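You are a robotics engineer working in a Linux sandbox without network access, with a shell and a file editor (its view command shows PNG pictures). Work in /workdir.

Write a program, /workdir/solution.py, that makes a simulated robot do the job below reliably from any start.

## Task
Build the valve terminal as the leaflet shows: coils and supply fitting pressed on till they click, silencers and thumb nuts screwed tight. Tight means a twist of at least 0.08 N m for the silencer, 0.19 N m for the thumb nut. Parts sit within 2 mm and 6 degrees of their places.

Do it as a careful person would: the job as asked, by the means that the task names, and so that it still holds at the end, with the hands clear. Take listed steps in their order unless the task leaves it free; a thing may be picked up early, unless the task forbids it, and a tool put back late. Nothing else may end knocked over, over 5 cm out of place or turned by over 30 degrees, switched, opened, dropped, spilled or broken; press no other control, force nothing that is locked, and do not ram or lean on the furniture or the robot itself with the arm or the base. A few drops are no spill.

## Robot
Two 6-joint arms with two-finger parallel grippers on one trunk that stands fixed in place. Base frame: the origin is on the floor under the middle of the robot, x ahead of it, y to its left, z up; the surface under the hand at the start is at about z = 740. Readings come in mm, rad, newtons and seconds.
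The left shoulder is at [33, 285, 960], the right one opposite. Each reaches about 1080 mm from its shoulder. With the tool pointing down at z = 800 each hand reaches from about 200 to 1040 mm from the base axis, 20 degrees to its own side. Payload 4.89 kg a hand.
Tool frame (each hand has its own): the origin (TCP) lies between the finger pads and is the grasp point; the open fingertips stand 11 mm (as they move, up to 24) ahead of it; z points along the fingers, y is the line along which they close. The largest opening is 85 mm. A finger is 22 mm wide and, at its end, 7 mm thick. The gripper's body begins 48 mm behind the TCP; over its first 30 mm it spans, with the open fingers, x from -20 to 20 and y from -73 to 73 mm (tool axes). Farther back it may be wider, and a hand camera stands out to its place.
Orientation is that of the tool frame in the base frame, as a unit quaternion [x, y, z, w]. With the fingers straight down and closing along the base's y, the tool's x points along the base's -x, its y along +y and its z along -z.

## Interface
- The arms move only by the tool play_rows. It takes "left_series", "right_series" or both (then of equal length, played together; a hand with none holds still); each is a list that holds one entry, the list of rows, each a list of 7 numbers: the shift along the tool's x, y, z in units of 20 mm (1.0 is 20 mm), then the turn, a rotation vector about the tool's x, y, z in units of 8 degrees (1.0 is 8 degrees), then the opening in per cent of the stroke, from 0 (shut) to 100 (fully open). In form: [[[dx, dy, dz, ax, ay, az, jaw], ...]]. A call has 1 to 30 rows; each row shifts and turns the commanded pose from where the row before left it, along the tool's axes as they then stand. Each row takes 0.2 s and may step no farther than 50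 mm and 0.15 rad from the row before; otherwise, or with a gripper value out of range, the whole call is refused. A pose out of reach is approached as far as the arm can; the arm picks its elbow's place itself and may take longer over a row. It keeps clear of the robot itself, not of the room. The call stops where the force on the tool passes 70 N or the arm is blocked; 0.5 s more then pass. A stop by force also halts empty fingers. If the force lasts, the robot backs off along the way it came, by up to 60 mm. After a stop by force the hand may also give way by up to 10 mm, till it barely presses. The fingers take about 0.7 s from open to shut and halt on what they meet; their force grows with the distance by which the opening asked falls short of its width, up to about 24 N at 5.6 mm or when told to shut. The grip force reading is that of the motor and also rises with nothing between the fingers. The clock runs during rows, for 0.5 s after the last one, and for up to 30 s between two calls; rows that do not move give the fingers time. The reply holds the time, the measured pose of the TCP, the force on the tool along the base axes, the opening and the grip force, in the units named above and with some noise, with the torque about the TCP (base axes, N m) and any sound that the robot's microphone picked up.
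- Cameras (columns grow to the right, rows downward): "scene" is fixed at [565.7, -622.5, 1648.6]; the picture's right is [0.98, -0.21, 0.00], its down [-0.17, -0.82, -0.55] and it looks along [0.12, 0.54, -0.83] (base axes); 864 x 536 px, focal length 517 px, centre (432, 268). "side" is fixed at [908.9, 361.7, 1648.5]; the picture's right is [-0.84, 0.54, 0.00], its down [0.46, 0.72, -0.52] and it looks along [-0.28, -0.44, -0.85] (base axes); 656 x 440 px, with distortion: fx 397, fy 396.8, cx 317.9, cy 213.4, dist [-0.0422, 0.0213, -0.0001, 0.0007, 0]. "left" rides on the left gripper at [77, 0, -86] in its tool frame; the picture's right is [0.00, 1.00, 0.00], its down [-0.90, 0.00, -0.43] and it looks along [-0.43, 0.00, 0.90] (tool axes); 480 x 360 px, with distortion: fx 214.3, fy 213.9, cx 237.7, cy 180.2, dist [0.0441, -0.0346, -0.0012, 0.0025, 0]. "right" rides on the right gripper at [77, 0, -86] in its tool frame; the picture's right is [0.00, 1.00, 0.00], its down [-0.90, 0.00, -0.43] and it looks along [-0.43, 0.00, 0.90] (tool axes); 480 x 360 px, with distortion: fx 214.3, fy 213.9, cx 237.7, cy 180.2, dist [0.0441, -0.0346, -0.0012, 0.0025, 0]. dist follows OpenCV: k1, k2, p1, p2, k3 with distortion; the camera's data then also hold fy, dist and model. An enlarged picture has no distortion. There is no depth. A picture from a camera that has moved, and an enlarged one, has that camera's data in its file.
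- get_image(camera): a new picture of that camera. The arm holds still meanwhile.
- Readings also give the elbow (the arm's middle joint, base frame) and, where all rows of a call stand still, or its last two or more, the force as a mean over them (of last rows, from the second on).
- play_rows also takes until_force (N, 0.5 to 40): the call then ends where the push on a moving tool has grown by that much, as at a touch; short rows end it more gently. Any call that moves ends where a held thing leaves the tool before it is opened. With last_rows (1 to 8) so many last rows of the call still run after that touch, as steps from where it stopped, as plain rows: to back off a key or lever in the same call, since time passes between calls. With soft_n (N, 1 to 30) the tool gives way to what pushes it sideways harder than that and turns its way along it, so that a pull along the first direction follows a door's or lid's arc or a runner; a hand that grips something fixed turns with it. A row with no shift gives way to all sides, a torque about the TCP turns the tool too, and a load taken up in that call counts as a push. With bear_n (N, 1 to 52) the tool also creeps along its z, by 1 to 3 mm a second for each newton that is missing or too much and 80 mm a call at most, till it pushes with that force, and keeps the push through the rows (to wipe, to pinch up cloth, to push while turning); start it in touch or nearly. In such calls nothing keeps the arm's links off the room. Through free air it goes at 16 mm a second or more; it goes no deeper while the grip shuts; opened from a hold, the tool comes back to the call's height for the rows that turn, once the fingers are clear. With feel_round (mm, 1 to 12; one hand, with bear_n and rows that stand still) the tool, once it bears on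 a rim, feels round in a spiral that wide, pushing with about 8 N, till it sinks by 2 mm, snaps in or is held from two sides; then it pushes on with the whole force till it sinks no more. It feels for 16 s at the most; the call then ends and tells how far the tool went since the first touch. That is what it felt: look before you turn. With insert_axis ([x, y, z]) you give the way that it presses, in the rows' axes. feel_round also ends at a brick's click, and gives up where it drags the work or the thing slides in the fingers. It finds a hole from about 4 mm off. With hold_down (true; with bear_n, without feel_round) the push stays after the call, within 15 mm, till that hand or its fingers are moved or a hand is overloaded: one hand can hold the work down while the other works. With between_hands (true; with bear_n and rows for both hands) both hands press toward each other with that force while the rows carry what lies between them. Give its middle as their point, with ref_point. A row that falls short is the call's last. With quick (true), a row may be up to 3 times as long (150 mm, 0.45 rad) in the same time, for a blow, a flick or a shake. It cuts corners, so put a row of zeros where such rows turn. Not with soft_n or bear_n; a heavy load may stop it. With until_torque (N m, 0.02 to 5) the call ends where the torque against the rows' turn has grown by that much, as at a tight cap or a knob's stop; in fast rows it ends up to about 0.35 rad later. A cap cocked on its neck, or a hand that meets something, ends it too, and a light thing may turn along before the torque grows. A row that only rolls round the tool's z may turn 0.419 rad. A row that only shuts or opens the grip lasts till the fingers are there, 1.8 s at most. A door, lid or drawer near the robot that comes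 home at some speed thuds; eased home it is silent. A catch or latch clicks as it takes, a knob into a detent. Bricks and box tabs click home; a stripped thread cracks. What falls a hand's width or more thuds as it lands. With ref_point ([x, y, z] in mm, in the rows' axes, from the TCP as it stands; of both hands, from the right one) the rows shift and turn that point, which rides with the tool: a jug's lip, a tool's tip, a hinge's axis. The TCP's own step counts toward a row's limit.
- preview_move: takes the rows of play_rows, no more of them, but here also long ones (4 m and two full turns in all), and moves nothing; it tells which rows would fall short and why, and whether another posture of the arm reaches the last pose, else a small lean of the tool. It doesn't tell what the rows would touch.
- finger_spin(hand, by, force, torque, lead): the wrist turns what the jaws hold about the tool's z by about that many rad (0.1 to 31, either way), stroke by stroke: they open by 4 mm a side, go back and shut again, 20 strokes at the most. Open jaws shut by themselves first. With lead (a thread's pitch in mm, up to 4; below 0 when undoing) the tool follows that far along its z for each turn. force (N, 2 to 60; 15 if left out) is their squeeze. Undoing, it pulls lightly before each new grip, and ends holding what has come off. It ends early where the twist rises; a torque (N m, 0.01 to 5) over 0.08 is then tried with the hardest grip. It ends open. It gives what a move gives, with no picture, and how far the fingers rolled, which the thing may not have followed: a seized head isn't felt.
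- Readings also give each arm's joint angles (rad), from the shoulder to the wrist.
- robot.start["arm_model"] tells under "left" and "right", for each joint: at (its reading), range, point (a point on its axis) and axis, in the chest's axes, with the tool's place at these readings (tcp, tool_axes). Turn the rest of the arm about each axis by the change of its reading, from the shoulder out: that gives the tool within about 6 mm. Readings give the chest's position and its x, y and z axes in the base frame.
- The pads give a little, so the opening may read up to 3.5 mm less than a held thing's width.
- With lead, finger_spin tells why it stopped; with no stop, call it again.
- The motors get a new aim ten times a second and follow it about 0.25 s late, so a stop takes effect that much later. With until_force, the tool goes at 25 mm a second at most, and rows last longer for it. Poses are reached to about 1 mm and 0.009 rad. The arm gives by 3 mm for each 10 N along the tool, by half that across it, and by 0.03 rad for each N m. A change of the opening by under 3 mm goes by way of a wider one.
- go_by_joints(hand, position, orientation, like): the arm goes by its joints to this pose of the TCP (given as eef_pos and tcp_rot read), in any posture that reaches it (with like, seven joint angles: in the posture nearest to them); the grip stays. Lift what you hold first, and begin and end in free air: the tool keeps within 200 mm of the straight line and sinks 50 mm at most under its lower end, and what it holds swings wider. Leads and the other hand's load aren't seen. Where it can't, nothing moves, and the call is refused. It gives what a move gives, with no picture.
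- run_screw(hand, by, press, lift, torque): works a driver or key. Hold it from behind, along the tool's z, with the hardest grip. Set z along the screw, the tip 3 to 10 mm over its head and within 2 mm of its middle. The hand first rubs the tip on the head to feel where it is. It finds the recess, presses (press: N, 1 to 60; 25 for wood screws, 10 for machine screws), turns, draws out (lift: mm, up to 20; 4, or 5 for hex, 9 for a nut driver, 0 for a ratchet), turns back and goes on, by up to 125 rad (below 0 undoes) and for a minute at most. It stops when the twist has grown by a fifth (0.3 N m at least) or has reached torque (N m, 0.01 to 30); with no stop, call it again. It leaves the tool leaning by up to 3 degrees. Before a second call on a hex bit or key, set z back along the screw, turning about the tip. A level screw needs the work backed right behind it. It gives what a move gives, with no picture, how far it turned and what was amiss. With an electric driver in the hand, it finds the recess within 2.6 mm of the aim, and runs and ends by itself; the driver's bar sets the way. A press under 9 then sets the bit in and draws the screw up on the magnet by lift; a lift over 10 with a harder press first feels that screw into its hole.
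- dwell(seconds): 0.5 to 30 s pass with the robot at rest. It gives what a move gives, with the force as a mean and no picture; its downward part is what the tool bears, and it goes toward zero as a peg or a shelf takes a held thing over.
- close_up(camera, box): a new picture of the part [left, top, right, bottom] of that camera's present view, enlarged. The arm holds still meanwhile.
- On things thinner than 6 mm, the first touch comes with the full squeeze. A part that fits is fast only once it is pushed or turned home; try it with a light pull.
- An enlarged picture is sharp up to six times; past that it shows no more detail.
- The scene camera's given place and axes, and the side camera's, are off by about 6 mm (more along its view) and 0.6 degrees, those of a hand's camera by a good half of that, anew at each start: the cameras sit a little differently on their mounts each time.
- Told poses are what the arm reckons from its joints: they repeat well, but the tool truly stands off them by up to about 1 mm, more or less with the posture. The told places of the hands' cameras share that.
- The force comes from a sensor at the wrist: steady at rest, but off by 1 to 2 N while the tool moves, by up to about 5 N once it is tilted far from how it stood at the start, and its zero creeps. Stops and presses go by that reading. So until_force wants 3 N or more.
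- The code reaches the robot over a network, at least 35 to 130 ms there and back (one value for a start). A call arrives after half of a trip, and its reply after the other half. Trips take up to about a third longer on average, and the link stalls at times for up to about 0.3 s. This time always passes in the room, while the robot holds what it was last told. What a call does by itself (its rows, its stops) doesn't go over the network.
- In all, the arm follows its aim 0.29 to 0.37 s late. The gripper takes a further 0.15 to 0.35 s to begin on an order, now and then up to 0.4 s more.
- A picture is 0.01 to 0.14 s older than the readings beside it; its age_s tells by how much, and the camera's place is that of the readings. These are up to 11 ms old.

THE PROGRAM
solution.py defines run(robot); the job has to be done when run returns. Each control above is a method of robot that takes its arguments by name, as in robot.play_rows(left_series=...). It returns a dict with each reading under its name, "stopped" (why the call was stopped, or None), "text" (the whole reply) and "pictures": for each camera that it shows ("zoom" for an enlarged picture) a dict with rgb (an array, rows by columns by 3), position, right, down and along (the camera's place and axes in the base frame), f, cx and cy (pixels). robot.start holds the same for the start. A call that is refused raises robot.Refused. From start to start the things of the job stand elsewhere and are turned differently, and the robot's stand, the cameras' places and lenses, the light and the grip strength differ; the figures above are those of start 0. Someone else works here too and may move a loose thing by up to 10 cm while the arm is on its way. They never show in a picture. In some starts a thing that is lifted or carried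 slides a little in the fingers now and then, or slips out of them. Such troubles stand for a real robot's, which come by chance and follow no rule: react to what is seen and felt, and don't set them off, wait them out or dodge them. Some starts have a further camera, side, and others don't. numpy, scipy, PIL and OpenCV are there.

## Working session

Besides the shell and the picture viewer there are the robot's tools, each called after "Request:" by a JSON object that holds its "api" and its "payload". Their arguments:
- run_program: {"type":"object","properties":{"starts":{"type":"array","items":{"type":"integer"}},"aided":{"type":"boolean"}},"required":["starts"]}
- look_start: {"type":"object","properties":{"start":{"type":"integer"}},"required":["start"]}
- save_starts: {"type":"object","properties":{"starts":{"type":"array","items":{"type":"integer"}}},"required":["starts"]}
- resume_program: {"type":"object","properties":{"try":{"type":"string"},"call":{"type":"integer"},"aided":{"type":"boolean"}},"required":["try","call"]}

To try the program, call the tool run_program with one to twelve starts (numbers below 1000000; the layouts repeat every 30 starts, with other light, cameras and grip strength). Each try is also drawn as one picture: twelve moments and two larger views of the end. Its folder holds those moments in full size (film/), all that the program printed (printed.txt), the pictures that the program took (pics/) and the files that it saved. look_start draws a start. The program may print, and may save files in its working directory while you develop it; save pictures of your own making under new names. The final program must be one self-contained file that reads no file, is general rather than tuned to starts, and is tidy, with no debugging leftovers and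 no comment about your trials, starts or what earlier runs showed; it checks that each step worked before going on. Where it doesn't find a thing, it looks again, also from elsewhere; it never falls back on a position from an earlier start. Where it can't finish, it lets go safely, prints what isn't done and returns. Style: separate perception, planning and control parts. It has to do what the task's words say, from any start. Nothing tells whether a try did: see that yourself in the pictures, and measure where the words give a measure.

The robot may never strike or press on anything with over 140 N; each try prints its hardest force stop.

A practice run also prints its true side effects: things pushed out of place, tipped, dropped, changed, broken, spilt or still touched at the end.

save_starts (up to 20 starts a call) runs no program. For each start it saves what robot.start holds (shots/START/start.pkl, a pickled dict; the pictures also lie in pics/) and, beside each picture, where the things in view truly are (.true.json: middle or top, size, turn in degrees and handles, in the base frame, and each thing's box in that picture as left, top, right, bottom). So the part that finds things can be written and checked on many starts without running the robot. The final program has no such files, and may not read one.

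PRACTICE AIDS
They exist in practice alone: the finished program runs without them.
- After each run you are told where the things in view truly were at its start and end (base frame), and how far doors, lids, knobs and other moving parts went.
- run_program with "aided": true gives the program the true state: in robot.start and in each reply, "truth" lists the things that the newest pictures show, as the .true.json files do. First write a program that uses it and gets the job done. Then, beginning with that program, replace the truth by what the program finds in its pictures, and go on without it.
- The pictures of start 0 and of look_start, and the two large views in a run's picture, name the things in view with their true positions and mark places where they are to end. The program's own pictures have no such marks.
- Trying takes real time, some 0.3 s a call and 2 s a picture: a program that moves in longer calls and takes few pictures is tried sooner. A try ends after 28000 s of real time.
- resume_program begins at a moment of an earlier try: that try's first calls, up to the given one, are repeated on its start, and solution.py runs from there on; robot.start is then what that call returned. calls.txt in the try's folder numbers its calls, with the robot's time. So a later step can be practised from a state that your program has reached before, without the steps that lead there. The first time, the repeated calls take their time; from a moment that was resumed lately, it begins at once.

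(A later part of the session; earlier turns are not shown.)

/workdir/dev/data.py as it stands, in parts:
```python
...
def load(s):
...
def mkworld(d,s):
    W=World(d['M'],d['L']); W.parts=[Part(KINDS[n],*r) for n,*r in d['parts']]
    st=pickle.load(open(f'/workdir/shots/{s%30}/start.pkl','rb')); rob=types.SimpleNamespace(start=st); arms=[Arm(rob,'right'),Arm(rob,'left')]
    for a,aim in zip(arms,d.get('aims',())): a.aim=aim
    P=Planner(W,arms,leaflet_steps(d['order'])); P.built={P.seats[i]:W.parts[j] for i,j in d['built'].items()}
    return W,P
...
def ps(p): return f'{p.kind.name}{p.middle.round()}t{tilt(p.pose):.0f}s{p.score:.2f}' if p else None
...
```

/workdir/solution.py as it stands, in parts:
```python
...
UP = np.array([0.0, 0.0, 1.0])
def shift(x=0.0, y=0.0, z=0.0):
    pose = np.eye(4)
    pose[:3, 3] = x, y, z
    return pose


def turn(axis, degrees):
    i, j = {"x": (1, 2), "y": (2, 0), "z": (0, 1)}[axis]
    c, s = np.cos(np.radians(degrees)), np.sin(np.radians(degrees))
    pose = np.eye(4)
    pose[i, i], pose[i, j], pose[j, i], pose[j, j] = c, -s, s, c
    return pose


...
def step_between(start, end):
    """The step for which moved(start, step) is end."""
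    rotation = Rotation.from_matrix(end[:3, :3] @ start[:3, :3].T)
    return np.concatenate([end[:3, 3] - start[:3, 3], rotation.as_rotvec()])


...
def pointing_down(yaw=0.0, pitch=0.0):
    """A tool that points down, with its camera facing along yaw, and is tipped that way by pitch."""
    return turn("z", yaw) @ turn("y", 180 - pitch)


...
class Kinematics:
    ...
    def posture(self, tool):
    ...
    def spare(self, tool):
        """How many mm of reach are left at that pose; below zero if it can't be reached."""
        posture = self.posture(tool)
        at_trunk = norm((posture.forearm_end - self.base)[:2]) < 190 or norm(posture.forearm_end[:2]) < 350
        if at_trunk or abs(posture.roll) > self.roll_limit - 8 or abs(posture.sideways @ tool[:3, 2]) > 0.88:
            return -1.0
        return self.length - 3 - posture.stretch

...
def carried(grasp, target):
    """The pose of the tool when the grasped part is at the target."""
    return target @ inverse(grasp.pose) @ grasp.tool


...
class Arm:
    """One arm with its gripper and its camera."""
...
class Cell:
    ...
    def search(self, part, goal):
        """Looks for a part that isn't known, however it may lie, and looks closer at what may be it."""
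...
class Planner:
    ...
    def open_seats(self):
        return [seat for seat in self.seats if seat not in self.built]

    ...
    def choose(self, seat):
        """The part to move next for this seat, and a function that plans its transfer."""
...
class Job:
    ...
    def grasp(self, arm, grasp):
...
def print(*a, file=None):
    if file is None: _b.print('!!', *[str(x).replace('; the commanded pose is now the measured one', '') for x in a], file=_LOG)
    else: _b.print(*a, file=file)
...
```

```bash
cd /workdir; cat dev/data.py; cat dev/mk.sh; ls runs/049_start255 | grep -v '^d0'; ls runs/049_start255/film; ls dev
```

```text
import sys,glob,pickle,os,types
import numpy as np, cv2
sys.path.insert(0,'/workdir/dev')
def source(parts='*'):
    return ''.join(open(f).read() for f in sorted(glob.glob('/workdir/dev/src/*.py')))
_d=f'/tmp/S{os.getpid()}'; os.makedirs(_d,exist_ok=True); open(_d+'/S.py','w').write(source()); sys.path.insert(0,_d)
import S
from S import *
from truth import truth
np.set_printoptions(precision=2,suppress=True,linewidth=160)
def mkview(d,cam):
    v=View.__new__(View); v.rgb=d['rgb']; v.f=d['f']; v.centre=d['centre']; v.size=np.array(v.rgb.shape[1::-1]); v.tool=d['tool']; v.opening=d['opening']; v.camera=cam; return v
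def runs():
    r={}
    for f in sorted(glob.glob('/workdir/runs/*/views.pkl')): r[int(f.split('start')[1].split('/')[0])]=os.path.dirname(f)
    return r
def load(s):
    p=runs()[s]; raw=pickle.load(open(p+'/views.pkl','rb')); cams={h:Camera() for h in('left','right')}
    V=[(h,t,mkview(d,cams[h])) for h,t,d in raw]
    if not os.path.exists(p+'/cal.pkl'):
        cal={}
        for h in cams:
            top=[v for a,t,v in V if a==h and t=='top'][0]
            cams[h].balance(top,grid(np.arange(580,921,10),np.arange(-280,281,10),[BENCH_Z])); M=find_manifold(top)
            M2,sc=calibrate(cams[h],[v for a,t,v in V if a==h and t=='calib'],M,[v for a,t,v in V if a==h and t=='pads'][0])
            cal[h]=(M2,cams[h].mount,cams[h].tint,cams[h].level)
        pickle.dump(cal,open(p+'/cal.pkl','wb'))
    cal=pickle.load(open(p+'/cal.pkl','rb'))
    for h in cams: _,cams[h].mount,cams[h].tint,cams[h].level=cal[h]
    return V,{h:cal[h][0] for h in cal}
def ortho(views,Ms,z,xr,yr,res=1.0):
    xs=np.arange(xr[1],xr[0],-res); ys=np.arange(yr[1],yr[0],-res)
    P=grid(xs,ys,[z]); best=np.full(len(P),1e9); out=np.zeros((len(P),3),np.float32)
    for h,v in views:
        W=apply(Ms[h],P); px=v.project(W); ok=((px>1)&(px<v.size-2)).all(1)
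        c=cv2.remap(np.float32(v.rgb)/v.grey,np.float32(px).reshape(len(xs),len(ys),2),None,cv2.INTER_CUBIC).reshape(-1,3)
        d=norm(W-v.eye); k=ok&(d<best); out[k]=c[k]; best[k]=d[k]
    return out.reshape(len(xs),len(ys),3)
def u8(im): return np.ascontiguousarray(np.uint8(np.clip(im*150,0,255))[:,:,::-1])
KINDS={k.name:k for k in [SUPPLY_FITTING,SILENCERS,SEAL_PLATES,*VALVES.values(),COILS,CLAMP_BAR,THUMB_NUTS]}
def hits(v,body,pose,others=(),size=320,reach=.8):
    o=visible_outline(v,body,pose,others)
    px=v.project(apply(pose,body.corners)); c=(px.min(0)+px.max(0))/2; z=size/(np.ptp(px,axis=0).max()*1.2+6)
    A=np.c_[z*np.eye(2),size/2-z*c]; im=cv2.warpAffine(np.ascontiguousarray(v.rgb[:,:,::-1]),A,(size,size),flags=cv2.INTER_CUBIC)
    if len(o.points)>2:
        m=match_edges(v,o,pose,reach); h=m.strength*ramp(np.abs(misfit(v,m,pose))/(0.8+0.25*m.scale),2,1)
        for q,k in zip(v.project(apply(pose,o.points))*z+A[:,2],h): cv2.circle(im,tuple(np.int32(q*16)),18,(255*(1-k),255*k,255*(1-k)),-1,cv2.LINE_AA,4)
    return im
def sheet(ims,cols,f='/workdir/v/a.png'):
    ims=list(ims)
    while len(ims)%cols: ims.append(0*ims[0])
    cv2.imwrite(f,np.vstack([np.hstack(ims[i:i+cols]) for i in range(0,len(ims),cols)]))
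def mkworld(d,s):
    W=World(d['M'],d['L']); W.parts=[Part(KINDS[n],*r) for n,*r in d['parts']]
    st=pickle.load(open(f'/workdir/shots/{s%30}/start.pkl','rb')); rob=types.SimpleNamespace(start=st); arms=[Arm(rob,'right'),Arm(rob,'left')]
    for a,aim in zip(arms,d.get('aims',())): a.aim=aim
    P=Planner(W,arms,leaflet_steps(d['order'])); P.built={P.seats[i]:W.parts[j] for i,j in d['built'].items()}
    return W,P
def mkviews(raw):
    cams={}
    return [mkview(d,cams.setdefault(c[0].tobytes(),Camera(*c))) for d,c in raw]
def ps(p): return f'{p.kind.name}{p.middle.round()}t{tilt(p.pose):.0f}s{p.score:.2f}' if p else None
def sno(f): return int(f.split('start')[1].split('/')[0])
import json
def picview(f,cam,opening=85.):
    j=json.load(open(f.replace('.png','.json'))); R=np.c_[j['right'],j['down'],j['along']]; u,_,vt=np.linalg.svd(R)
    return View(dict(rgb=cv2.imread(f)[:,:,::-1].copy(),**j),make_pose(j['position'],u@vt)@inverse(CAMERA_MOUNT),opening,cam)
def crops(V,p,n=2,r=45):
    p=np.array(p,float); ims=[]
    for v in sorted((v for v in V if v.shows(p[None])[0]),key=lambda v:norm(v.eye-p))[:n]:
        c=v.project(p); z=160/(r*v.f/norm(v.eye-p)); ims.append(cv2.warpAffine(np.ascontiguousarray(v.rgb[:,:,::-1]),np.c_[z*np.eye(2),160-z*c],(320,320),flags=cv2.INTER_CUBIC))
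    return ims
def surv(r,d=0):
    raw,st,st2=pickle.load(open(f'/workdir/runs/{r}/d{d:03d}_views.pkl','rb')); return mkviews(raw),*mkworld(st2 or st,sno(r))
def near(V,p,n=3):
    p=np.array(p,float); vs=sorted((v for v in V if v.shows(p[None])[0]),key=lambda v:norm(v.eye-p)); return [v for v in vs if v.camera is vs[0].camera][:n]
#!/bin/bash
# mk.sh [resume-state [stop]]
cd /workdir; cat dev/src/*.py dev/log.py dev/hooks.py > solution.py
[ -n "$1" ] && printf "RESUME = '$1'\nSTOP = ${2:-18}\n" >> solution.py
cd /tmp; python -c "import runpy; runpy.run_path('/workdir/solution.py')"; date
calls.txt
film
film.png
log.txt
pics
printed.txt
solution.py
state106.pkl
state131.pkl
state151.pkl
state170.pkl
state190.pkl
state211.pkl
state227.pkl
state247.pkl
state269.pkl
state288.pkl
state295.pkl
state304.pkl
state310.pkl
state56.pkl
state76.pkl
00_0s.png
01_27s.png
02_54s.png
03_79s.png
04_116s.png
05_149s.png
06_176s.png
07_289s.png
08_410s.png
09_507s.png
10_635s.png
11_764s.png
a.txt
all.py
b.txt
base0.py
cams.py
collect.py
data.py
dims.py
dims2.py
e.py
e1.py
ed.py
exp1.py
exp2.py
exp3.py
exp4.py
g1.py
g10.py
g11.py
g12.py
g13.py
g2.py
g3.py
g4.py
g5.py
g6.py
g7.py
g8.py
g9.py
geo.py
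hooks.py
lg.sh
log.py
m1.py
mc1.txt
mc2.txt
mk.sh
mont.py
showviews.py
solution_028.py
src
src_010
src_014
src_022
src_028
src_033
src_037
src_038
src_048
src_049
sum.sh
sv.py
t.py
t1.py
t181.py
t2.py
t241.py
tbar.py
tbar2.py
tbar3.py
tcal.py
tcol.py
tconf.py
tfind.py
thold.py
thold2.py
tleaf.py
tlook.py
tmc.py
tmc2.py
tmc3.py
tmc4.py
tplan.py
tq.py
tround.py
truth.py
tself.py
tself2.py
tself3.py
tstray.py
tsurv.py
```

```bash
cd /workdir; sed -n 286,380p dev/src/6_job.py; cat dev/log.py dev/hooks.py | head -150; sed -n 200,295p runs/049_start255/log.txt | cut -c1-200 | grep -v '^   #'
```

```text
            return [part.placed for part in near if part.kind.body not in (COIL, PLATE)][:1]
        return [self.world.fixed[0], *(part.placed for part in near if norm(part.middle - point) < 90)]

    def finished(self, relief, before=None):
        """The relief with the terminal built up to that seat."""
        seats = itertools.takewhile(lambda seat: seat is not before, self.seats)
        return Relief(self.world.bench, [Placed(seat.kind.body, self.goal(seat)) for seat in seats], relief)

    def direct(self, part, seat):
        return plan_direct(part, self.goal(seat), self.world.relief(part), self.arms, seat.lean)

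    def is_dead_end(self, part, spot):
        return sum(other is part and norm(point - spot) < 50 for other, point in self.stops) > 2

    def relay(self, part, seat, least_way=0):
        """A transfer to a free spot that stays free and from which the part can be built in."""
        relief, goal = self.world.relief(part), self.goal(seat)
        spots = relay_spots(part, goal, self.finished(relief), self.arms, self.world.bench)
        spots = [(spot, cost) for spot, cost in spots
                 if norm(spot - part.middle) > least_way and not self.is_dead_end(part, spot)]
        later = self.finished(relief, before=seat)
        return plan_relay(part, spots, relief, self.arms,
                          lambda there: plan_direct(there, goal, later, self.arms, seat.lean))

    def onward(self, part, seat):
        return self.direct(part, seat) or self.relay(part, seat)

    def drag(self, part, seat):
        return self.onward(part, seat) or plan_drag(part, self.world, self.arms)

    def aside(self, part):
        return self.relay(part, self.last_seat(part.kind), least_way=60)

    def neighbours(self, part):
        return sorted(self.loose(), key=lambda other: norm(other.middle - part.middle))[1:5]

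    def obstacles(self, part):
        """The loose parts that keep the fingers from this one."""
        def free(without):
            return reachable_grasps(part, self.world.relief(part, *without), self.arms, rough=True)

        for count in range(4):
            groups = list(filter(free, itertools.combinations(self.neighbours(part), count)))
            if groups:
                return itertools.chain(*groups)
        return []

    def choose(self, seat):
        """The part to move next for this seat, and a function that plans its transfer."""
        def urgency(part):
            x, y, _ = apply(inverse(self.world.manifold), part.middle)
            transfer = self.direct(part, seat)
            return not (-45 < x < 70 and abs(y) < 165), transfer.cost if transfer else np.inf

        parts = sorted((part for part in self.loose() if part.kind is seat.kind), key=urgency)
        if not parts:
            raise Lost(f"a {seat.kind.name} is nowhere to be seen")
        for part in parts:
            if self.onward(part, seat):
                return part, partial(self.onward, part, seat)
        for other in filter(self.aside, itertools.chain.from_iterable(map(self.obstacles, parts))):
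            return other, partial(self.aside, other)
        for part in parts:
            if plan_drag(part, self.world, self.arms):
                return part, partial(self.drag, part, seat)
        for part in parts:
            for other in self.neighbours(part):
                if gap_between(part.placed, other.placed) < 20 and self.aside(other):
                    return other, partial(self.aside, other)
        parts[0].known = False
        raise Trouble(f"no hand can get at the {seat.kind.name}")

    def gets_hemmed_in(self, part):
        """Whether the valves and coils, once built in, would stand in the way of grasping this part."""
        ground = self.world.ground
        now, later = (reachable_grasps(part, relief, self.arms)
                      for relief in (ground, self.finished(ground, before=self.last_seat(CLAMP_BAR))))
        return bool(part.known and now and (not later or later[0][0] > now[0][0] + 15) and self.aside(part))


class Job:
    """Builds the terminal seat by seat."""

    def __init__(self, robot):
        self.robot, self.cell, self.planner = robot, Cell(robot), None
        self.part = None    # the part that is being handled
        self.hold = None    # its pose in the tool's frame while it is held

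    @property
    def world(self):
        return self.cell.world

    def approach(self, plan):
        """Brings a hand over the part and plans its transfer from what the hand sees there."""
        transfer = plan()

# ---- dev logging ----
import pickle, time as _time, traceback
np.set_printoptions(precision=2, suppress=True, linewidth=200)
_LOG = open('log.txt', 'w', buffering=1)
def log(*a): print(*[round(float(x), 2) if isinstance(x, (float, np.floating)) else x for x in a], file=_LOG)
def sb(a, b): return step_between(a, b) * [1, 1, 1, 57.3, 57.3, 57.3]
class Spy:
    def __init__(s, r): s.r, s.start, s.Refused, s.n, s.t0 = r, r.start, r.Refused, 0, _time.time()
    def __getattr__(s, name):
        def call(**k):
            try: rep = getattr(s.r, name)(**k)
            except Exception as e: log('REFUSED', name, e); raise
            s.n += 1; s.last = {**s.last, **rep}
            h = k.get('hand') or k.get('camera') or ('left' if 'left_series' in k else 'right')
            if name not in ('close_up', 'get_image'):
                opts = {a: b for a, b in k.items() if 'series' not in a and a != 'hand'}
                extra = [l for l in rep['text'].split('\n') if l.strip() and not l.startswith(('left_', 'right_', 'time', 'chest', 'left joints', 'right joints'))]
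                extra = [l.replace('the force on the tool changed by as much as was asked', 'FORCE').replace("; the commanded pose now lies on the row's line, as far along as the tool got", '').replace(' (left hand)', '').replace(' (right hand)', '') for l in extra]
                rows = k.get(h + '_series', [[]])[0]
                log(f"   #{s.n} {rep['time']:.0f}s {h[0]} {name if name != 'play_rows' else len(rows)}", opts or '', np.array(rep[h + '_eef_pos']), 'F', np.array(rep[h + '_wrist_force']), 'Tz', rep[h + '_torque'][2], 'w', rep[h + '_gripper_width'], ' / '.join(extra)[:260])
            return rep
        return call
_N = [0]
def snap(tag, v, things, others=()):
    im = cv2.resize(np.ascontiguousarray(v.rgb[:, :, ::-1]), None, fx=1.5, fy=1.5, interpolation=cv2.INTER_CUBIC)
    for body, pose in things:
        o = visible_outline(v, body, pose, [t for t in others if t.body is not body or not np.allclose(t.pose, pose, atol=5)])
        if len(o.points) > 2:
            m = match_edges(v, o, pose, .8); h = m.strength * ramp(np.abs(misfit(v, m, pose)) / (0.8 + 0.25 * m.scale), 2, 1)
            for q, k in zip((v.project(apply(pose, o.points)) + .5) * 1.5 - .5, h): cv2.circle(im, tuple(np.int32(q * 16)), 18, (255 * (1 - k), 255 * k, 255 * (1 - k)), -1, cv2.LINE_AA, 4)
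    _N[0] += 1; cv2.imwrite(f'd{_N[0]:03d}_{tag}.jpg', im)

# ---- dev hooks ----
import builtins as _b, random
def print(*a, file=None):
    if file is None: _b.print('!!', *[str(x).replace('; the commanded pose is now the measured one', '') for x in a], file=_LOG)
    else: _b.print(*a, file=file)
_last = {}
def _wrap(owner, name, after=None, before=None):
    real = owner[name] if isinstance(owner, dict) else getattr(owner, name)
    def f(*a, **k):
        c = before(*a, **k) if before else None
        r = real(*a, **k)
        if after: after(r, c, *a, **k)
        return r
    owner.__setitem__(name, f) if isinstance(owner, dict) else setattr(owner, name, f)
def _fit(r, c, body, pose, views, *a, **k): _last.update(fit=(body, pose, r, views))
_wrap(globals(), 'fit', _fit)
_wrap(globals(), 'verify', lambda r, c, kind, pose, *a: _last.update(refine=(pose, r)))
_wrap(Arm, 'photograph', lambda r, c, *a, **k: _last.update(view=r))
def _raw(v): return dict(rgb=v.rgb, f=v.f, centre=v.centre, tool=v.tool, opening=v.opening), (v.camera.mount, v.camera.tint, v.camera.level, v.camera.black)
def _state(job):
    W = job.world; built = {job.planner.seats.index(s): W.parts.index(p) for s, p in job.planner.built.items()} if job.planner else {}
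    return dict(M=W.manifold, L=W.leaflet, order=_last['order'], parts=[(p.kind.name, p.pose, p.score, p.known, p.fast, p.seated) for p in W.parts], built=built,
                cams=[(a.camera.mount, a.camera.tint, a.camera.level, a.camera.black, a.jaw) for a in job.cell.arms], aims=[a.aim for a in job.cell.arms], truth=job.robot.last.get('truth'))
def _keep(tag, v, body, pose, others=(), prior=None):
    snap(tag, v, [Placed(body, pose)], others)
    name = [k.name for k in _KINDS.values() if k.body is body]
    if name: pickle.dump((*_raw(v), name, pose, prior, _state(_last['job'])), open(f'd{_N[0]:03d}_{tag}.pkl', 'wb'))
_KINDS = {k.name: k for k in [SUPPLY_FITTING, SILENCERS, SEAL_PLATES, *VALVES.values(), COILS, CLAMP_BAR, THUMB_NUTS]}
def _s(p): return f'{p.kind.name}{p.middle.round()}t{tilt(p.pose):.0f}s{p.score:.2f}'
def _look(r, c, cell, arm, p): _keep('look', _last['view'], *p.placed, cell.world.things(p), c); log(f'look d{_N[0]}', _s(p), 'moved', sb(c, p.pose).round(1), r)
_wrap(Cell, 'look_at', _look, lambda cell, arm, p: p.pose)
def _hold(r, c, body, hold, v): _keep('hold', v, body, v.tool @ r[0], (), hold); log(f'hold d{_N[0]}', sb(hold, r[0]).round(1), r[1], fit(body, r[0], [v.from_the_hand()], (.01,) * 6, (.5,))[1])
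_wrap(globals(), 'measure_hold', _hold)
def _loc(r, c, cell, arm, things, *a):
    b, p, res, vs = _last['fit']; _keep('base', vs[0], b, res[0], [o for o in cell.world.things() if not any(o.pose is t.pose for t in things)]); log(f'base d{_N[0]}', sb(p, res[0]).round(1), res[1])
_wrap(Cell, 'locate', _loc)
_confirm = Job.confirm
def _conf(job, arm, seat):
    try: return _confirm(job, arm, seat)
    finally:
        p, r = _last['refine']; _keep('done', _last['view'], *r.placed, job.world.things(job.part), p); log(f'confirm d{_N[0]}', r.kind.name, sb(p, r.pose).round(1), r.score)
Job.confirm = _conf
_wrap(Job, 'approach', lambda t, c, job, plan: log('pick', job.part.kind.name, t.arm.hand, 'final' if t.final else f'relay to {t.target[:3, 3].round()} tilt {tilt(t.target):.0f}', 'w', t.grasp.width, t.grasp.opening, 'lean', round(180 - tilt(t.grasp.tool)), 'cost', round(t.cost), '' if t.grasp.exact else 'rough'))
_wrap(Job, 'feel_in', lambda r, c, job, arm, seat, tool, hops: log('in', seat.kind.name, r, sb(tool, arm.tool)[:3].round(1), 'calls', job.robot.n - c), lambda job, *a: job.robot.n)
def _rev(views, c, cell, point, *a):
    _N[0] += 1; pickle.dump(([_raw(v) for v in views], c[1], _state(_last['job'])), open(f'd{_N[0]:03d}_views.pkl', 'wb'))
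    log(f'review d{_N[0]}', point[:2].round(), len(views), f'{_time.process_time() - c[2]:.0f}s', *[_s(p) if p.known else 'GONE ' + p.kind.name for p, (k, m) in zip(cell.world.parts, c[0]) if k != p.known or norm(m - p.middle) > 4])
_wrap(Cell, 'review', _rev, lambda cell, *a: ([(p.known, p.middle) for p in cell.world.parts], _state(_last['job']), _time.process_time()))
_wrap(globals(), 'find_stray', lambda r, c, *a: log('stray', _s(r), f'{_time.process_time() - c:.0f}s'), lambda *a: _time.process_time())
def _fp(r, c, views, wanted, *a):
    if len(wanted) == 18: pickle.dump(([_raw(v) for v in views], _state(_last['job']), None), open('d000_views.pkl', 'wb'))
_wrap(globals(), 'find_parts', _fp)
_wrap(Cell, 'survey', lambda r, c, cell: log('survey', sum(p.known for p in cell.world.parts), *[_s(p) for p in cell.world.parts if not p.sure]))
_wrap(Cell, 'calibrate', lambda r, c, cell, arm: log('calibrated', arm.hand, r[:3, 3], sb(CAMERA_MOUNT, arm.camera.mount), _last['fit'][2][1]))
_wrap(Cell, 'read_leaflet', lambda r, c, cell: (log('order', r), _last.update(order=r)))
def _dump(job, *a):
    if not job.planner or not job.robot.n: return
    log(f'== call {job.robot.n} built {len(job.planner.built)} sim {job.robot.last["time"]:.0f}s real {_time.time() - job.robot.t0:.0f}s cpu {_time.process_time():.0f}s')
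    pickle.dump(_state(job), open(f'state{job.robot.n}.pkl', 'wb'))
def _before(job, *a):
    _dump(job)
    if len(job.planner.built) >= STOP or _time.time() - job.robot.t0 > LIMIT: raise Lost('dev stop')
_wrap(Job, 'attempt', before=_before)
_wrap(Job, 'finish', before=_dump)
_wrap(Job, '__init__', lambda r, c, job, robot: _last.update(job=job))
_run = run
RESUME, STOP, LIMIT = None, 99, 5000
def run(robot):
    try: _dev(robot)
    except Exception: log('CRASH', traceback.format_exc()); _b.print('CRASH')
def _dev(robot):
    robot = Spy(robot); robot.last = robot.start
    if not RESUME: return _run(robot)
    first = pickle.load(open(f"/workdir/shots/{int(RESUME.split('start')[1].split('/')[0]) % 30}/start.pkl", 'rb'))
    robot.start = {**first, **robot.start, 'pictures': first['pictures']}
    d = pickle.load(open('/workdir/runs/' + RESUME, 'rb')); _last['order'] = d['order']
    job = Job(robot); W = job.cell.world = World(d['M'], d['L']); steps = leaflet_steps(d['order']); job.planner = Planner(W, job.cell.arms, steps)
    W.parts = [Part(_KINDS[n], *r) for n, *r in d['parts']]; job.planner.built = {job.planner.seats[i]: W.parts[j] for i, j in d['built'].items()}
    for p in job.planner.built.values(): p.seated = True
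    for a, c in zip(job.cell.arms, d['cams']): a.camera.mount, a.camera.tint, a.camera.level, a.camera.black, a.jaw = c if len(c) == 5 else (*c[:3], np.zeros(3), c[3])
    if 'experiment' in globals(): return experiment(job)
    try: job.fill_seats(steps[2][0])
    except Lost as e: print('Giving up', e)
    job.finish()
in seal plate True [-0.6  0.   0.9] calls 3
base d35 [ 0.2  0.1  0.1  0.1  0.  -0. ] 0.89
confirm d36 seal plate [-0.5  0.3  0.   0.  -0.  -0.1] 0.91
== call 211 built 7 sim 549s real 797s cpu 47s
look d37 blue valve[783. 203. 759.]t0s0.83 moved [ 1.4  0.7 -4.   1.4 -1.9 -0.2] True
pick blue valve left final w 20 34.0 lean 0 cost 1 
!! Trouble: the left hand didn't get to its place (stopped in row 8 (left hand): the held thing left the tool)
review d38 [784. 118.] 2 1s blue valve[781. 208. 749.]t90s0.65
== call 227 built 7 sim 592s real 841s cpu 49s
look d39 blue valve[809. 117. 759.]t0s0.90 moved [ 0.1 -0.5  0.2 -0.1  0.1  0. ] True
pick blue valve left final w 20 34.0 lean 0 cost 13 
hold d40 [-0.2 -0.   0.  -0.1  0.2 -0.4] True 0.86
base d41 [ 0.3  0.9 -0.6  0.   0.   0.2] 0.84
in blue valve True [-0.8  0.4 -0.5] calls 2
base d42 [ 0.2  0.9 -0.4 -0.   0.   0.2] 0.82
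confirm d43 blue valve [-0.4  0.5 -0.   0.  -0.  -0.3] 0.9
== call 247 built 8 sim 627s real 885s cpu 51s
look d44 red valve[620.  41. 760.]t0s0.82 moved [ 0.2 -1.9  0.2 -0.7 -0.  -0.1] True
pick red valve right final w 20 34.0 lean 0 cost 5 
hold d45 [-0.2 -0.  -0.   0.   0.1 -0.1] True 0.86
base d46 [ 0.3 -0.4  0.   0.  -0.  -0. ] 0.74
in red valve True [ 0.   0.3 -0. ] calls 4
base d47 [-0.  -0.1  0.  -0.   0.  -0.1] 0.82
confirm d48 red valve [ 0.3 -0.1  0.   0.   0.  -0.1] 0.86
== call 269 built 9 sim 668s real 933s cpu 53s
look d49 gold valve[951. 231. 759.]t0s0.85 moved [ 1.6 -0.2 -1.2  0.8 -0.4  0.3] True
pick gold valve left final w 20 34.0 lean 10 cost 12 
hold d50 [ 0.4  0.1 -0.  -0.3  0.4 -0.2] True 0.76
base d51 [ 0.4  1.2 -0.7  0.2  0.   0.1] 0.77
in gold valve True [-0.   0.  -0.2] calls 2
base d52 [ 0.   1.6 -0.6  0.1  0.   0.1] 0.76
confirm d53 gold valve [ 0.2 -0.   0.   0.   0.   0.2] 0.84
== call 288 built 10 sim 704s real 978s cpu 55s
```

View /workdir/runs/049_start255/film.png

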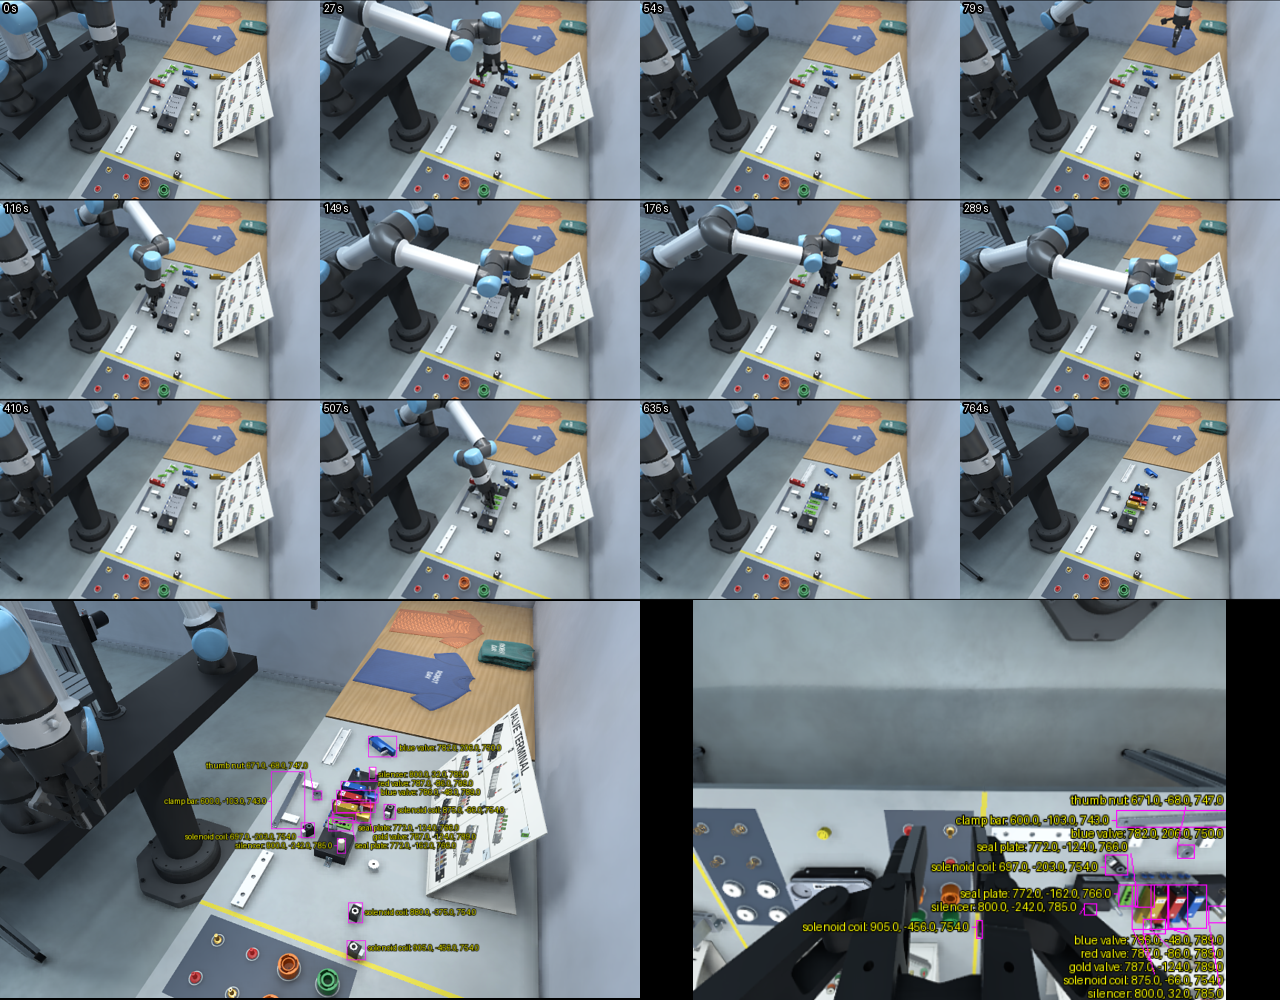

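```bash
cd /workdir; cat dev/tself.py dev/tself3.py; grep -l "robot's body" runs/*/log.txt runs/*/printed.txt; ls -la dev/tself*.py
```

```text
from data import *
import time
R=Relief(shift(700,0,740),[])
print(len(finger_points(34)),(finger_points(34)[:,2]>tip_reach(34)-12).sum())
for k in KINDS.values():
    if k.name in('red valve','gold valve'): continue
    for rest in k.rests:
        pose=resting(k.body,rest,0,(700,0,0))
        for rough in (False,True):
            G=list(grasps(k,pose,R,rough)); C=Counter()
            for g in G:
                pts=finger_points(round(g.opening))
                d=k.body.distance(apply(inverse(pose)@g.tool,pts)).min()
                C[g.width,'ok' if d>.5 else 'HIT']+=1
            print(k.name,round(tilt(pose)),rough,len(G),{a:b for a,b in C.items() if (a[0],'HIT') in C})
from data import *
import time
R=Relief(shift(700,0,740),[])
for k in KINDS.values():
    for rest in k.rests[:2]:
        pose=resting(k.body,rest,0,(700,0,0))@turn('x',.7)@turn('y',.4)
        for rough in (False,True):
            t=time.time(); G=list(grasps(k,pose,R,rough)); t1=time.time(); G=list(grasps(k,pose,R,rough))
            print(k.name,round(tilt(pose)),rough,len(G),f'{t1-t:.2f} {time.time()-t1:.2f}')
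runs/020_start25/log.txt
runs/049_start255/log.txt
runs/021_start0/printed.txt
-rw-r--r-- 1 agent agent 687 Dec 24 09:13 dev/tself.py
-rw-r--r-- 1 agent agent 385 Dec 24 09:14 dev/tself2.py
-rw-r--r-- 1 agent agent 420 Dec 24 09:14 dev/tself3.py
```

```bash
cd /workdir/dev; export OMP_NUM_THREADS=1 OPENBLAS_NUM_THREADS=1; cat > t255.py <<'E'
from data import *
d=pickle.load(open('/workdir/runs/049_start255/state310.pkl','rb')); W,P=mkworld(d,255)
a=P.arms[1]; K=a.kinematics
print(K.base,K.hand_length,K.wrist_length,K.offset,K.length,K.roll_limit)
def show(t):
    p=K.posture(t); print('pos',t[:3,3],'z',t[:3,2],'x',t[:3,0],'\n  wrist',p.wrist,'fw',p.forward,'side',p.sideways,'end',p.forearm_end,'stretch',round(p.stretch),'roll',round(p.roll),'s.z',p.sideways@t[:3,2],K.spare(t))
show(a.aim)
d=pickle.load(open('/workdir/runs/049_start255/state288.pkl','rb')); W,P=mkworld(d,255)
seat=P.open_seats()[0]; part,plan=P.choose(seat); t=plan(); print(ps(part),t.arm.hand,t.final,t.cost); show(t.grasp.tool); show(carried(t.grasp,t.target))
st=pickle.load(open('/workdir/shots/15/start.pkl','rb')); m=st['arm_model']['left']
for i in range(7): print(m['at'][i],m['range'][i],m['point'][i],m['axis'][i])
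print(m['tcp'],m['tool_axes'],st['chest position'])
E
timeout 200 python -u t255.py; grep -h -B3 -A1 "robot's body" ../runs/020_start25/log.txt | cut -c1-250 | head -30;  grep -h "robot's body" ../runs/021_start0/printed.txt | cut -c1-250 | head -30; tail -40 ../runs/021_start0/solution.py; ls ../runs/021_start0
```

```text
[ 60.  419.9 960. ] 242.00818000000004 100.01564000000002 -134.00078 816.9731487752583 175.00021824019274
pos [766.9 202.8 819.8] z [ 0.47  0.71 -0.52] x [0.22 0.48 0.85] 
  wrist [651.98  31.63 946.54] fw [ 0.88 -0.36  0.31] side [0.38 0.92 0.  ] end [614.96 191.74 915.62] stretch 602 roll 106 s.z 0.8347164027868342 212.3011083505354
blue valve[781. 208. 749.]t90s0.65 left True 53.60584380687476
pos [766.97 203.56 756.32] z [ 0.48  0.72 -0.5 ] x [0.29 0.41 0.87] 
  wrist [650.84  29.09 877.31] fw [ 0.88 -0.36  0.32] side [0.38 0.92 0.  ] end [614.66 189.26 845.75] stretch 611 roll 112 s.z 0.8499262706917219 202.50724739069653
pos [ 777.17 -155.24  800.24] z [ 0.   -0.51 -0.86] x [-0.    0.86 -0.51] 
  wrist [ 776.93  -32.83 1009.01] fw [ 0.9  -0.38  0.23] side [0.39 0.92 0.  ] end [740.1  128.7  986.42] stretch 740 roll 63 s.z -0.4645757591047736 73.67918439679624
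0.16895 [-2.96706, 2.96706] [60.0, 420.0, 0.0] [0.0, 0.0, -1.0]
0.27594 [-1.65806, 1.95477] [36.8, 284.0, 0.0] [0.1682, 0.9858, 0.0]
0.0 [0.0, 0.0] [36.8, 284.0, 0.0] [0.0, 0.0, 0.0]
1.56556 [0.03491, 2.86234] [173.0, 393.6, 408.9] [0.1682, 0.9858, 0.0]
1.84167 [-1.15192, 4.76475] [545.3, 330.1, 304.1] [-0.1682, -0.9858, 0.0]
1.57097 [-2.96706, 2.96706] [524.0, 204.9, 304.1] [0.9858, -0.1682, 0.0001]
0.1693 [-3.05433, 3.05433] [622.6, 188.1, 204.1] [-0.0001, -0.0001, 1.0]
[622.6, 188.1, 62.1] [[-1.0, -0.0003, -0.0001], [-0.0003, 1.0, 0.0001], [0.0001, 0.0001, -1.0]] [-0.0, -0.1, 960.0]
confirm d91 thumb nut [ 0.2 -0.  -0.   0.  -0.   1.8] 0.81
== call 442 built 17 sim 1165s real 1000s cpu 98s
   #443 1172s r 20  [ 449.9 -520.2 1050.4] F [ 0.3  0.1 -0.2] Tz -0.01 w 40.3 
   #444 1174s l 10  [403.5 415.9 874.8] F [ 0.5 -0.4 -0.8] Tz -0.01 w 45.1 left hand out of reach, approached as far as the arm can: row 8 (row 8: the arm would meet the robot's body; short by 18.0 mm and 0.035 rad)
!! Trouble: the left hand didn't get to its place (it fell short)
--
   #447 1183s l 18  [411.7 425.3 925.9] F [ 0.3 -0.6 -0.8] Tz -0.02 w 85.3 
review d92 [404. 416.] 2 0s
== call 448 built 17 sim 1183s real 1011s cpu 100s
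   #449 1188s l 11  [397.6 400.  858.5] F [ 0.2 -0.3 -1.2] Tz -0.03 w 45.1 left hand out of reach, approached as far as the arm can: row 8 (row 8: the arm would meet the robot's body; short by 7.0 mm and 0.07 rad)
!! Trouble: the left hand didn't get to its place (it fell short)
--
   #453 1199s l 18  [405.4 409.  925.8] F [ 0.  -0.4 -0.4] Tz -0.03 w 85.3 
review d93 [398. 400.] 2 0s
== call 454 built 17 sim 1199s real 1021s cpu 102s
   #455 1204s l 11  [395.5 394.9 859. ] F [ 0.5 -0.9 -1.3] Tz 0.02 w 45.1 left hand out of reach, approached as far as the arm can: row 8 (row 8: the arm would meet the robot's body; short by 7.0 mm and 0.07 rad)
!! Trouble: the left hand didn't get to its place (it fell short)
l 420 760 0 x 321.0 end [ 166.  484. 1002.] rad 124 st 131  meet the robot's body
l 420 760 30 x 438.0 end [170. 488. 925.] rad 129 st 134  meet the robot's body
l 420 760 55 x 529.0 end [210. 505. 821.] rad 172 st 222  meet the robot's body
l 420 900 30 x 412.0 end [ 139.  477. 1067.] rad 98 st 145  meet the robot's body
l 420 900 55 x 503.0 end [178. 497. 962.] rad 141 st 141  meet the robot's body
l 250 760 0 x 269.0 end [ 192.  398. 1002.] rad 134 st 140  meet the robot's body
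l 250 760 30 x 373.0 end [190. 397. 920.] rad 132 st 138  meet the robot's body
l 250 760 55 x 464.0 end [231. 392. 817.] rad 173 st 224  meet the robot's body
l 250 900 30 x 347.0 end [ 167.  399. 1060.] rad 109 st 148  meet the robot's body
l 250 900 55 x 425.0 end [196. 393. 957.] rad 139 st 139  meet the robot's body
l 0 760 30 x 282.0 end [225. 152. 941.] rad 315 st 315  meet the robot's body
l 0 760 55 x 451.0 end [305. 143. 830.] rad 370 st 392  meet the robot's body
l -200 760 30 x 282.0 end [250. -60. 949.] rad 516 st 516  meet the robot's body
l -200 760 55 x 425.0 end [308. -64. 844.] rad 544 st 556  meet the robot's body
r 420 760 0 x 321.0 end [ 166. -484. 1002.] rad 124 st 131  meet the robot's body
r 420 760 30 x 438.0 end [ 171. -488.  925.] rad 130 st 134  meet the robot's body
r 420 760 55 x 529.0 end [ 210. -505.  821.] rad 173 st 222  meet the robot's body
r 420 900 30 x 412.0 end [ 140. -477. 1067.] rad 98 st 145  meet the robot's body
r 420 900 55 x 503.0 end [ 178. -497.  962.] rad 141 st 141  meet the robot's body
r 250 760 0 x 269.0 end [ 192. -398. 1002.] rad 134 st 140  meet the robot's body
r 250 760 30 x 373.0 end [ 190. -397.  920.] rad 132 st 138  meet the robot's body
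r 250 760 55 x 464.0 end [ 231. -392.  817.] rad 173 st 224  meet the robot's body
r 250 900 30 x 347.0 end [ 167. -399. 1060.] rad 109 st 148  meet the robot's body
r 250 900 55 x 425.0 end [ 196. -393.  957.] rad 139 st 139  meet the robot's body
r 0 760 30 x 282.0 end [ 225. -152.  941.] rad 315 st 316  meet the robot's body
r 0 760 55 x 451.0 end [ 305. -143.  830.] rad 370 st 392  meet the robot's body
r -200 760 55 x 425.0 end [308.  64. 844.] rad 544 st 556  meet the robot's body
            tries[seat] += 1
            if tries[seat] > ATTEMPTS:
                raise Lost(f"too many tries with the {seat.kind.name} have failed")
            self.attempt(partial(self.advance, seat))

    def finish(self):
        """Leaves both hands empty and clear, and says what isn't done."""
        for action in (self.empty_hand, *(partial(self.cell.park, arm) for arm in self.cell.arms)):
            try:
                action()
            except (Trouble, self.robot.Refused) as trouble:
                print(f"While clearing up: {trouble}")
        missing = [seat.kind.name for seat in self.planner.open_seats()] if self.planner else ["everything"]
        print(f"Not done: {', '.join(missing)}." if missing else "The valve terminal is built.")


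def run(robot):
    job = Job(robot)
    try:
        job.build()
    except (Trouble, Lost, robot.Refused) as trouble:
        print(f"Giving up: {trouble}")
    finally:
        job.finish()
def run(robot):
    for hand in ('left','right'):
        arm=Arm(robot,hand)
        for y in (420,250,0,-200):
          for z in (760,900):
            for pitch in (0,30,55,-30):
                poses=[shift(x,y*arm.side,z)@pointing_down(0,pitch) for x in range(620,250,-13)]
                rows=[]; at=arm.aim
                for p in poses:
                    l=step_between(at,p).reshape(2,3)@at[:3,:3]; rows.append([*(l[0]/20).tolist(),*(np.degrees(l[1])/8).tolist(),100.]); at=p
                t=robot.preview_move(**{hand+'_series':[rows]})['text']
                m=re.search(r'row (\d+): ([^;]*)',t)
                if m:
                    p=poses[min(int(m[1])-1,len(poses)-1)]; q=arm.kinematics.posture(p); o=q.forearm_end-arm.kinematics.base
                    print(hand[0],y,z,pitch,'x',p[0,3],'end',q.forearm_end.round(),'rad',round(norm(o[:2])),'st',round(q.stretch),m[2][-22:])
                else: print(hand[0],y,z,pitch,'ok')
calls.txt
film
film.png
pics
printed.txt
solution.py
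```

```bash
cd /workdir; cat dev/src/*.py > solution.py; cat >> solution.py <<'E'
def run(robot):
    for hand in ('left','right'):
        arm=Arm(robot,hand); K=arm.kinematics
        print(hand,'offset',K.offset)
        for (x,y,z) in ((767,203,800),(620,0,780)):
          for sign in (1,-1):
           for pitch in (0,35,-25):
            for jaw in (100.,45.):
              out=[]
              for roll in range(-150,151,30):
                poses=[]
                for sz in np.arange(0.0,0.92,0.04):
                    t=shift(x,y*arm.side,z)@pointing_down()
                    for _ in range(6):
                        s=K.posture(t).sideways; f=np.cross(s,UP); c=np.sqrt(1-sz*sz)
                        zz=sign*sz*s+c*(np.sin(np.radians(pitch))*f-np.cos(np.radians(pitch))*UP)
                        t[:3,:3]=np.c_[zz,zz,zz]
                    fw=K.posture(t).forward; t[:3,:3]=np.c_[-fw,np.cross(fw,zz),zz]
                    poses.append(t@turn('z',roll))
                poses=[poses[0]@turn('z',-roll/2)]+poses
                rows=[]; at=arm.aim
                for p in poses:
                    l=step_between(at,p).reshape(2,3)@at[:3,:3]; rows.append([*(l[0]/20).tolist(),*(np.degrees(l[1])/8).tolist(),jaw]); at=p
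                t=robot.preview_move(**{hand+'_series':[rows]})['text']
                m=re.search(r'row (\d+): ([^;]*)',t)
                if m:
                    p=poses[min(int(m[1])-1,len(poses)-1)]; q=K.posture(p)
                    out.append(f"{q.sideways@p[:3,2]:5.2f}{'B' if 'body' in m[2] else 'r'}")
                else: out.append('  ok  ')
              print(hand[0],x,y,sign,f'{pitch:3d}',f'{jaw:3.0f}',*out)
E
```

```text
(no output)
```

Request:
{"api": "run_program", "payload": {"starts": [0], "aided": true}}

```text
start 0: the program ran to its end; ended at 61 s after 528 calls; force stops 0; side effects: none; picture: runs/050_start0/film.png
truly, at the start (base frame, mm): seal plate middle [706.0, 272.0, 742.0], turned -99.0 degrees; blue valve middle [820.0, -70.0, 760.0], turned -10.0 degrees; seal plate middle [590.0, 195.0, 753.0], turned -86.0 degrees; red valve middle [645.0, -60.0, 760.0], turned 27.0 degrees; seal plate middle [642.0, 145.0, 748.0], turned -92.0 degrees; gold valve middle [744.0, 151.0, 760.0], turned -26.0 degrees; seal plate middle [599.0, 62.0, 742.0], turned -91.0 degrees; blue valve middle [903.0, 213.0, 760.0], turned -118.0 degrees; clamp bar middle [576.0, -86.0, 754.0], turned -87.0 degrees; solenoid coil middle [744.0, -366.0, 754.0], turned -59.0 degrees; solenoid coil middle [706.0, -316.0, 754.0], turned 97.0 degrees; solenoid coil middle [815.0, -238.0, 754.0], turned -156.0 degrees; solenoid coil middle [626.0, -169.0, 754.0], turned -150.0 degrees; silencer middle [680.0, -469.0, 761.0], turned 16.0 degrees; thumb nut middle [691.0, -390.0, 747.0], turned 52.0 degrees; silencer middle [536.0, -184.0, 761.0], turned -70.0 degrees
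truly, at the end (base frame, mm): seal plate middle [706.0, 272.0, 742.0], turned -99.0 degrees; blue valve middle [820.0, -70.0, 760.0], turned -10.0 degrees; seal plate middle [590.0, 195.0, 753.0], turned -86.0 degrees; red valve middle [645.0, -60.0, 760.0], turned 27.0 degrees; seal plate middle [642.0, 145.0, 748.0], turned -92.0 degrees; gold valve middle [744.0, 151.0, 760.0], turned -26.0 degrees; seal plate middle [599.0, 62.0, 742.0], turned -91.0 degrees; blue valve middle [903.0, 213.0, 760.0], turned -118.0 degrees; clamp bar middle [576.0, -86.0, 754.0], turned -87.0 degrees; solenoid coil middle [744.0, -366.0, 754.0], turned -59.0 degrees; solenoid coil middle [706.0, -316.0, 754.0], turned 97.0 degrees; solenoid coil middle [815.0, -238.0, 754.0], turned -156.0 degrees; solenoid coil middle [626.0, -169.0, 754.0], turned -150.0 degrees; silencer middle [680.0, -469.0, 761.0], turned 16.0 degrees; thumb nut middle [691.0, -390.0, 747.0], turned 52.0 degrees; silencer middle [536.0, -184.0, 761.0], turned -70.0 degrees
  ok     ok     ok     ok     ok     ok     ok     ok  
l 620 0 -1 -25  45   ok     ok     ok     ok     ok     ok     ok     ok     ok     ok     ok  
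right offset 134.02947999999998
r 767 203 1   0 100   ok     ok     ok     ok     ok     ok     ok     ok     ok     ok     ok  
r 767 203 1   0  45   ok     ok     ok     ok     ok     ok     ok     ok     ok     ok     ok  
r 767 203 1  35 100   ok     ok     ok     ok     ok     ok     ok     ok     ok     ok     ok  
r 767 203 1  35  45   ok     ok     ok     ok     ok     ok     ok     ok     ok     ok     ok  
r 767 203 1 -25 100   ok     ok     ok     ok     ok     ok     ok     ok     ok     ok     ok  
r 767 203 1 -25  45   ok     ok     ok     ok     ok     ok     ok     ok     ok     ok     ok  
r 767 203 -1   0 100   ok   -0.88B   ok     ok     ok     ok     ok   -0.88B   ok     ok     ok  
r 767 203 -1   0  45   ok   -0.88B   ok     ok     ok     ok     ok   -0.88B   ok     ok     ok  
r 767 203 -1  35 100   ok   -0.88B   ok     ok     ok     ok     ok   -0.88B   ok     ok     ok  
r 767 203 -1  35  45   ok   -0.88B   ok     ok     ok     ok     ok   -0.88B   ok     ok     ok  
r 767 203 -1 -25 100   ok   -0.88B   ok     ok     ok     ok     ok   -0.88B   ok     ok     ok  
r 767 203 -1 -25  45   ok   -0.88B   ok     ok     ok     ok     ok   -0.88B   ok     ok     ok  
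r 620 0 1   0 100   ok     ok     ok     ok     ok     ok     ok     ok     ok     ok     ok  
r 620 0 1   0  45   ok     ok     ok     ok     ok     ok     ok     ok     ok     ok     ok  
r 620 0 1  35 100   ok     ok     ok     ok     ok     ok     ok     ok     ok     ok     ok  
r 620 0 1  35  45   ok     ok     ok     ok     ok     ok     ok     ok     ok     ok     ok  
r 620 0 1 -25 100   ok     ok     ok     ok     ok     ok     ok     ok     ok     ok     ok  
r 620 0 1 -25  45   ok     ok     ok     ok     ok     ok     ok     ok     ok     ok     ok  
r 620 0 -1   0 100 -0.52r -0.52r -0.52r -0.52r -0.52r -0.52r -0.52r -0.52r -0.52r -0.52r -0.52r
r 620 0 -1   0  45 -0.52r -0.52r -0.52r -0.52r -0.52r -0.52r -0.52r -0.52r -0.52r -0.52r -0.52r
r 620 0 -1  35 100   ok     ok     ok     ok     ok     ok     ok     ok     ok     ok     ok  
r 620 0 -1  35  45   ok     ok     ok     ok     ok     ok     ok     ok     ok     ok     ok  
r 620 0 -1 -25 100   ok   -0.88B   ok     ok     ok     ok     ok   -0.88B   ok     ok     ok  
r 620 0 -1 -25  45   ok   -0.88B   ok     ok     ok     ok     ok   -0.88B   ok     ok     ok
```

```bash
cd /workdir; head -26 runs/050_start0/printed.txt
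```

```text
left offset -134.03668
l 767 203 1   0 100   ok     ok     ok    0.88B   ok     ok     ok     ok     ok    0.88B   ok  
l 767 203 1   0  45   ok     ok     ok    0.88B   ok     ok     ok     ok     ok    0.88B   ok  
l 767 203 1  35 100   ok     ok     ok    0.88B   ok     ok     ok     ok     ok    0.88B   ok  
l 767 203 1  35  45   ok     ok     ok    0.88B   ok     ok     ok     ok     ok    0.88B   ok  
l 767 203 1 -25 100   ok     ok     ok    0.88B   ok     ok     ok     ok     ok    0.88B   ok  
l 767 203 1 -25  45   ok     ok     ok    0.88B   ok     ok     ok     ok     ok    0.88B   ok  
l 767 203 -1   0 100   ok     ok     ok     ok     ok     ok     ok     ok     ok     ok     ok  
l 767 203 -1   0  45   ok     ok     ok     ok     ok     ok     ok     ok     ok     ok     ok  
l 767 203 -1  35 100   ok     ok     ok     ok     ok     ok     ok     ok     ok     ok     ok  
l 767 203 -1  35  45   ok     ok     ok     ok     ok     ok     ok     ok     ok     ok     ok  
l 767 203 -1 -25 100   ok     ok     ok     ok     ok     ok     ok     ok     ok     ok     ok  
l 767 203 -1 -25  45   ok     ok     ok     ok     ok     ok     ok     ok     ok     ok     ok  
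l 620 0 1   0 100   ok     ok     ok    0.88B   ok     ok     ok     ok     ok    0.88B   ok  
l 620 0 1   0  45   ok     ok     ok    0.88B   ok     ok     ok     ok     ok    0.88B   ok  
l 620 0 1  35 100   ok     ok     ok     ok     ok     ok     ok     ok     ok     ok     ok  
l 620 0 1  35  45   ok     ok     ok     ok     ok     ok     ok     ok     ok     ok     ok  
l 620 0 1 -25 100   ok     ok     ok    0.88B   ok     ok     ok     ok     ok    0.88B   ok  
l 620 0 1 -25  45   ok     ok     ok    0.88B   ok     ok     ok     ok     ok    0.88B   ok  
l 620 0 -1   0 100   ok     ok     ok     ok     ok     ok     ok     ok     ok     ok     ok  
l 620 0 -1   0  45   ok     ok     ok     ok     ok     ok     ok     ok     ok     ok     ok  
l 620 0 -1  35 100   ok     ok     ok     ok     ok     ok     ok     ok     ok     ok     ok  
l 620 0 -1  35  45   ok     ok     ok     ok     ok     ok     ok     ok     ok     ok     ok  
l 620 0 -1 -25 100   ok     ok     ok     ok     ok     ok     ok     ok     ok     ok     ok  
l 620 0 -1 -25  45   ok     ok     ok     ok     ok     ok     ok     ok     ok     ok     ok  
right offset 134.02947999999998
```

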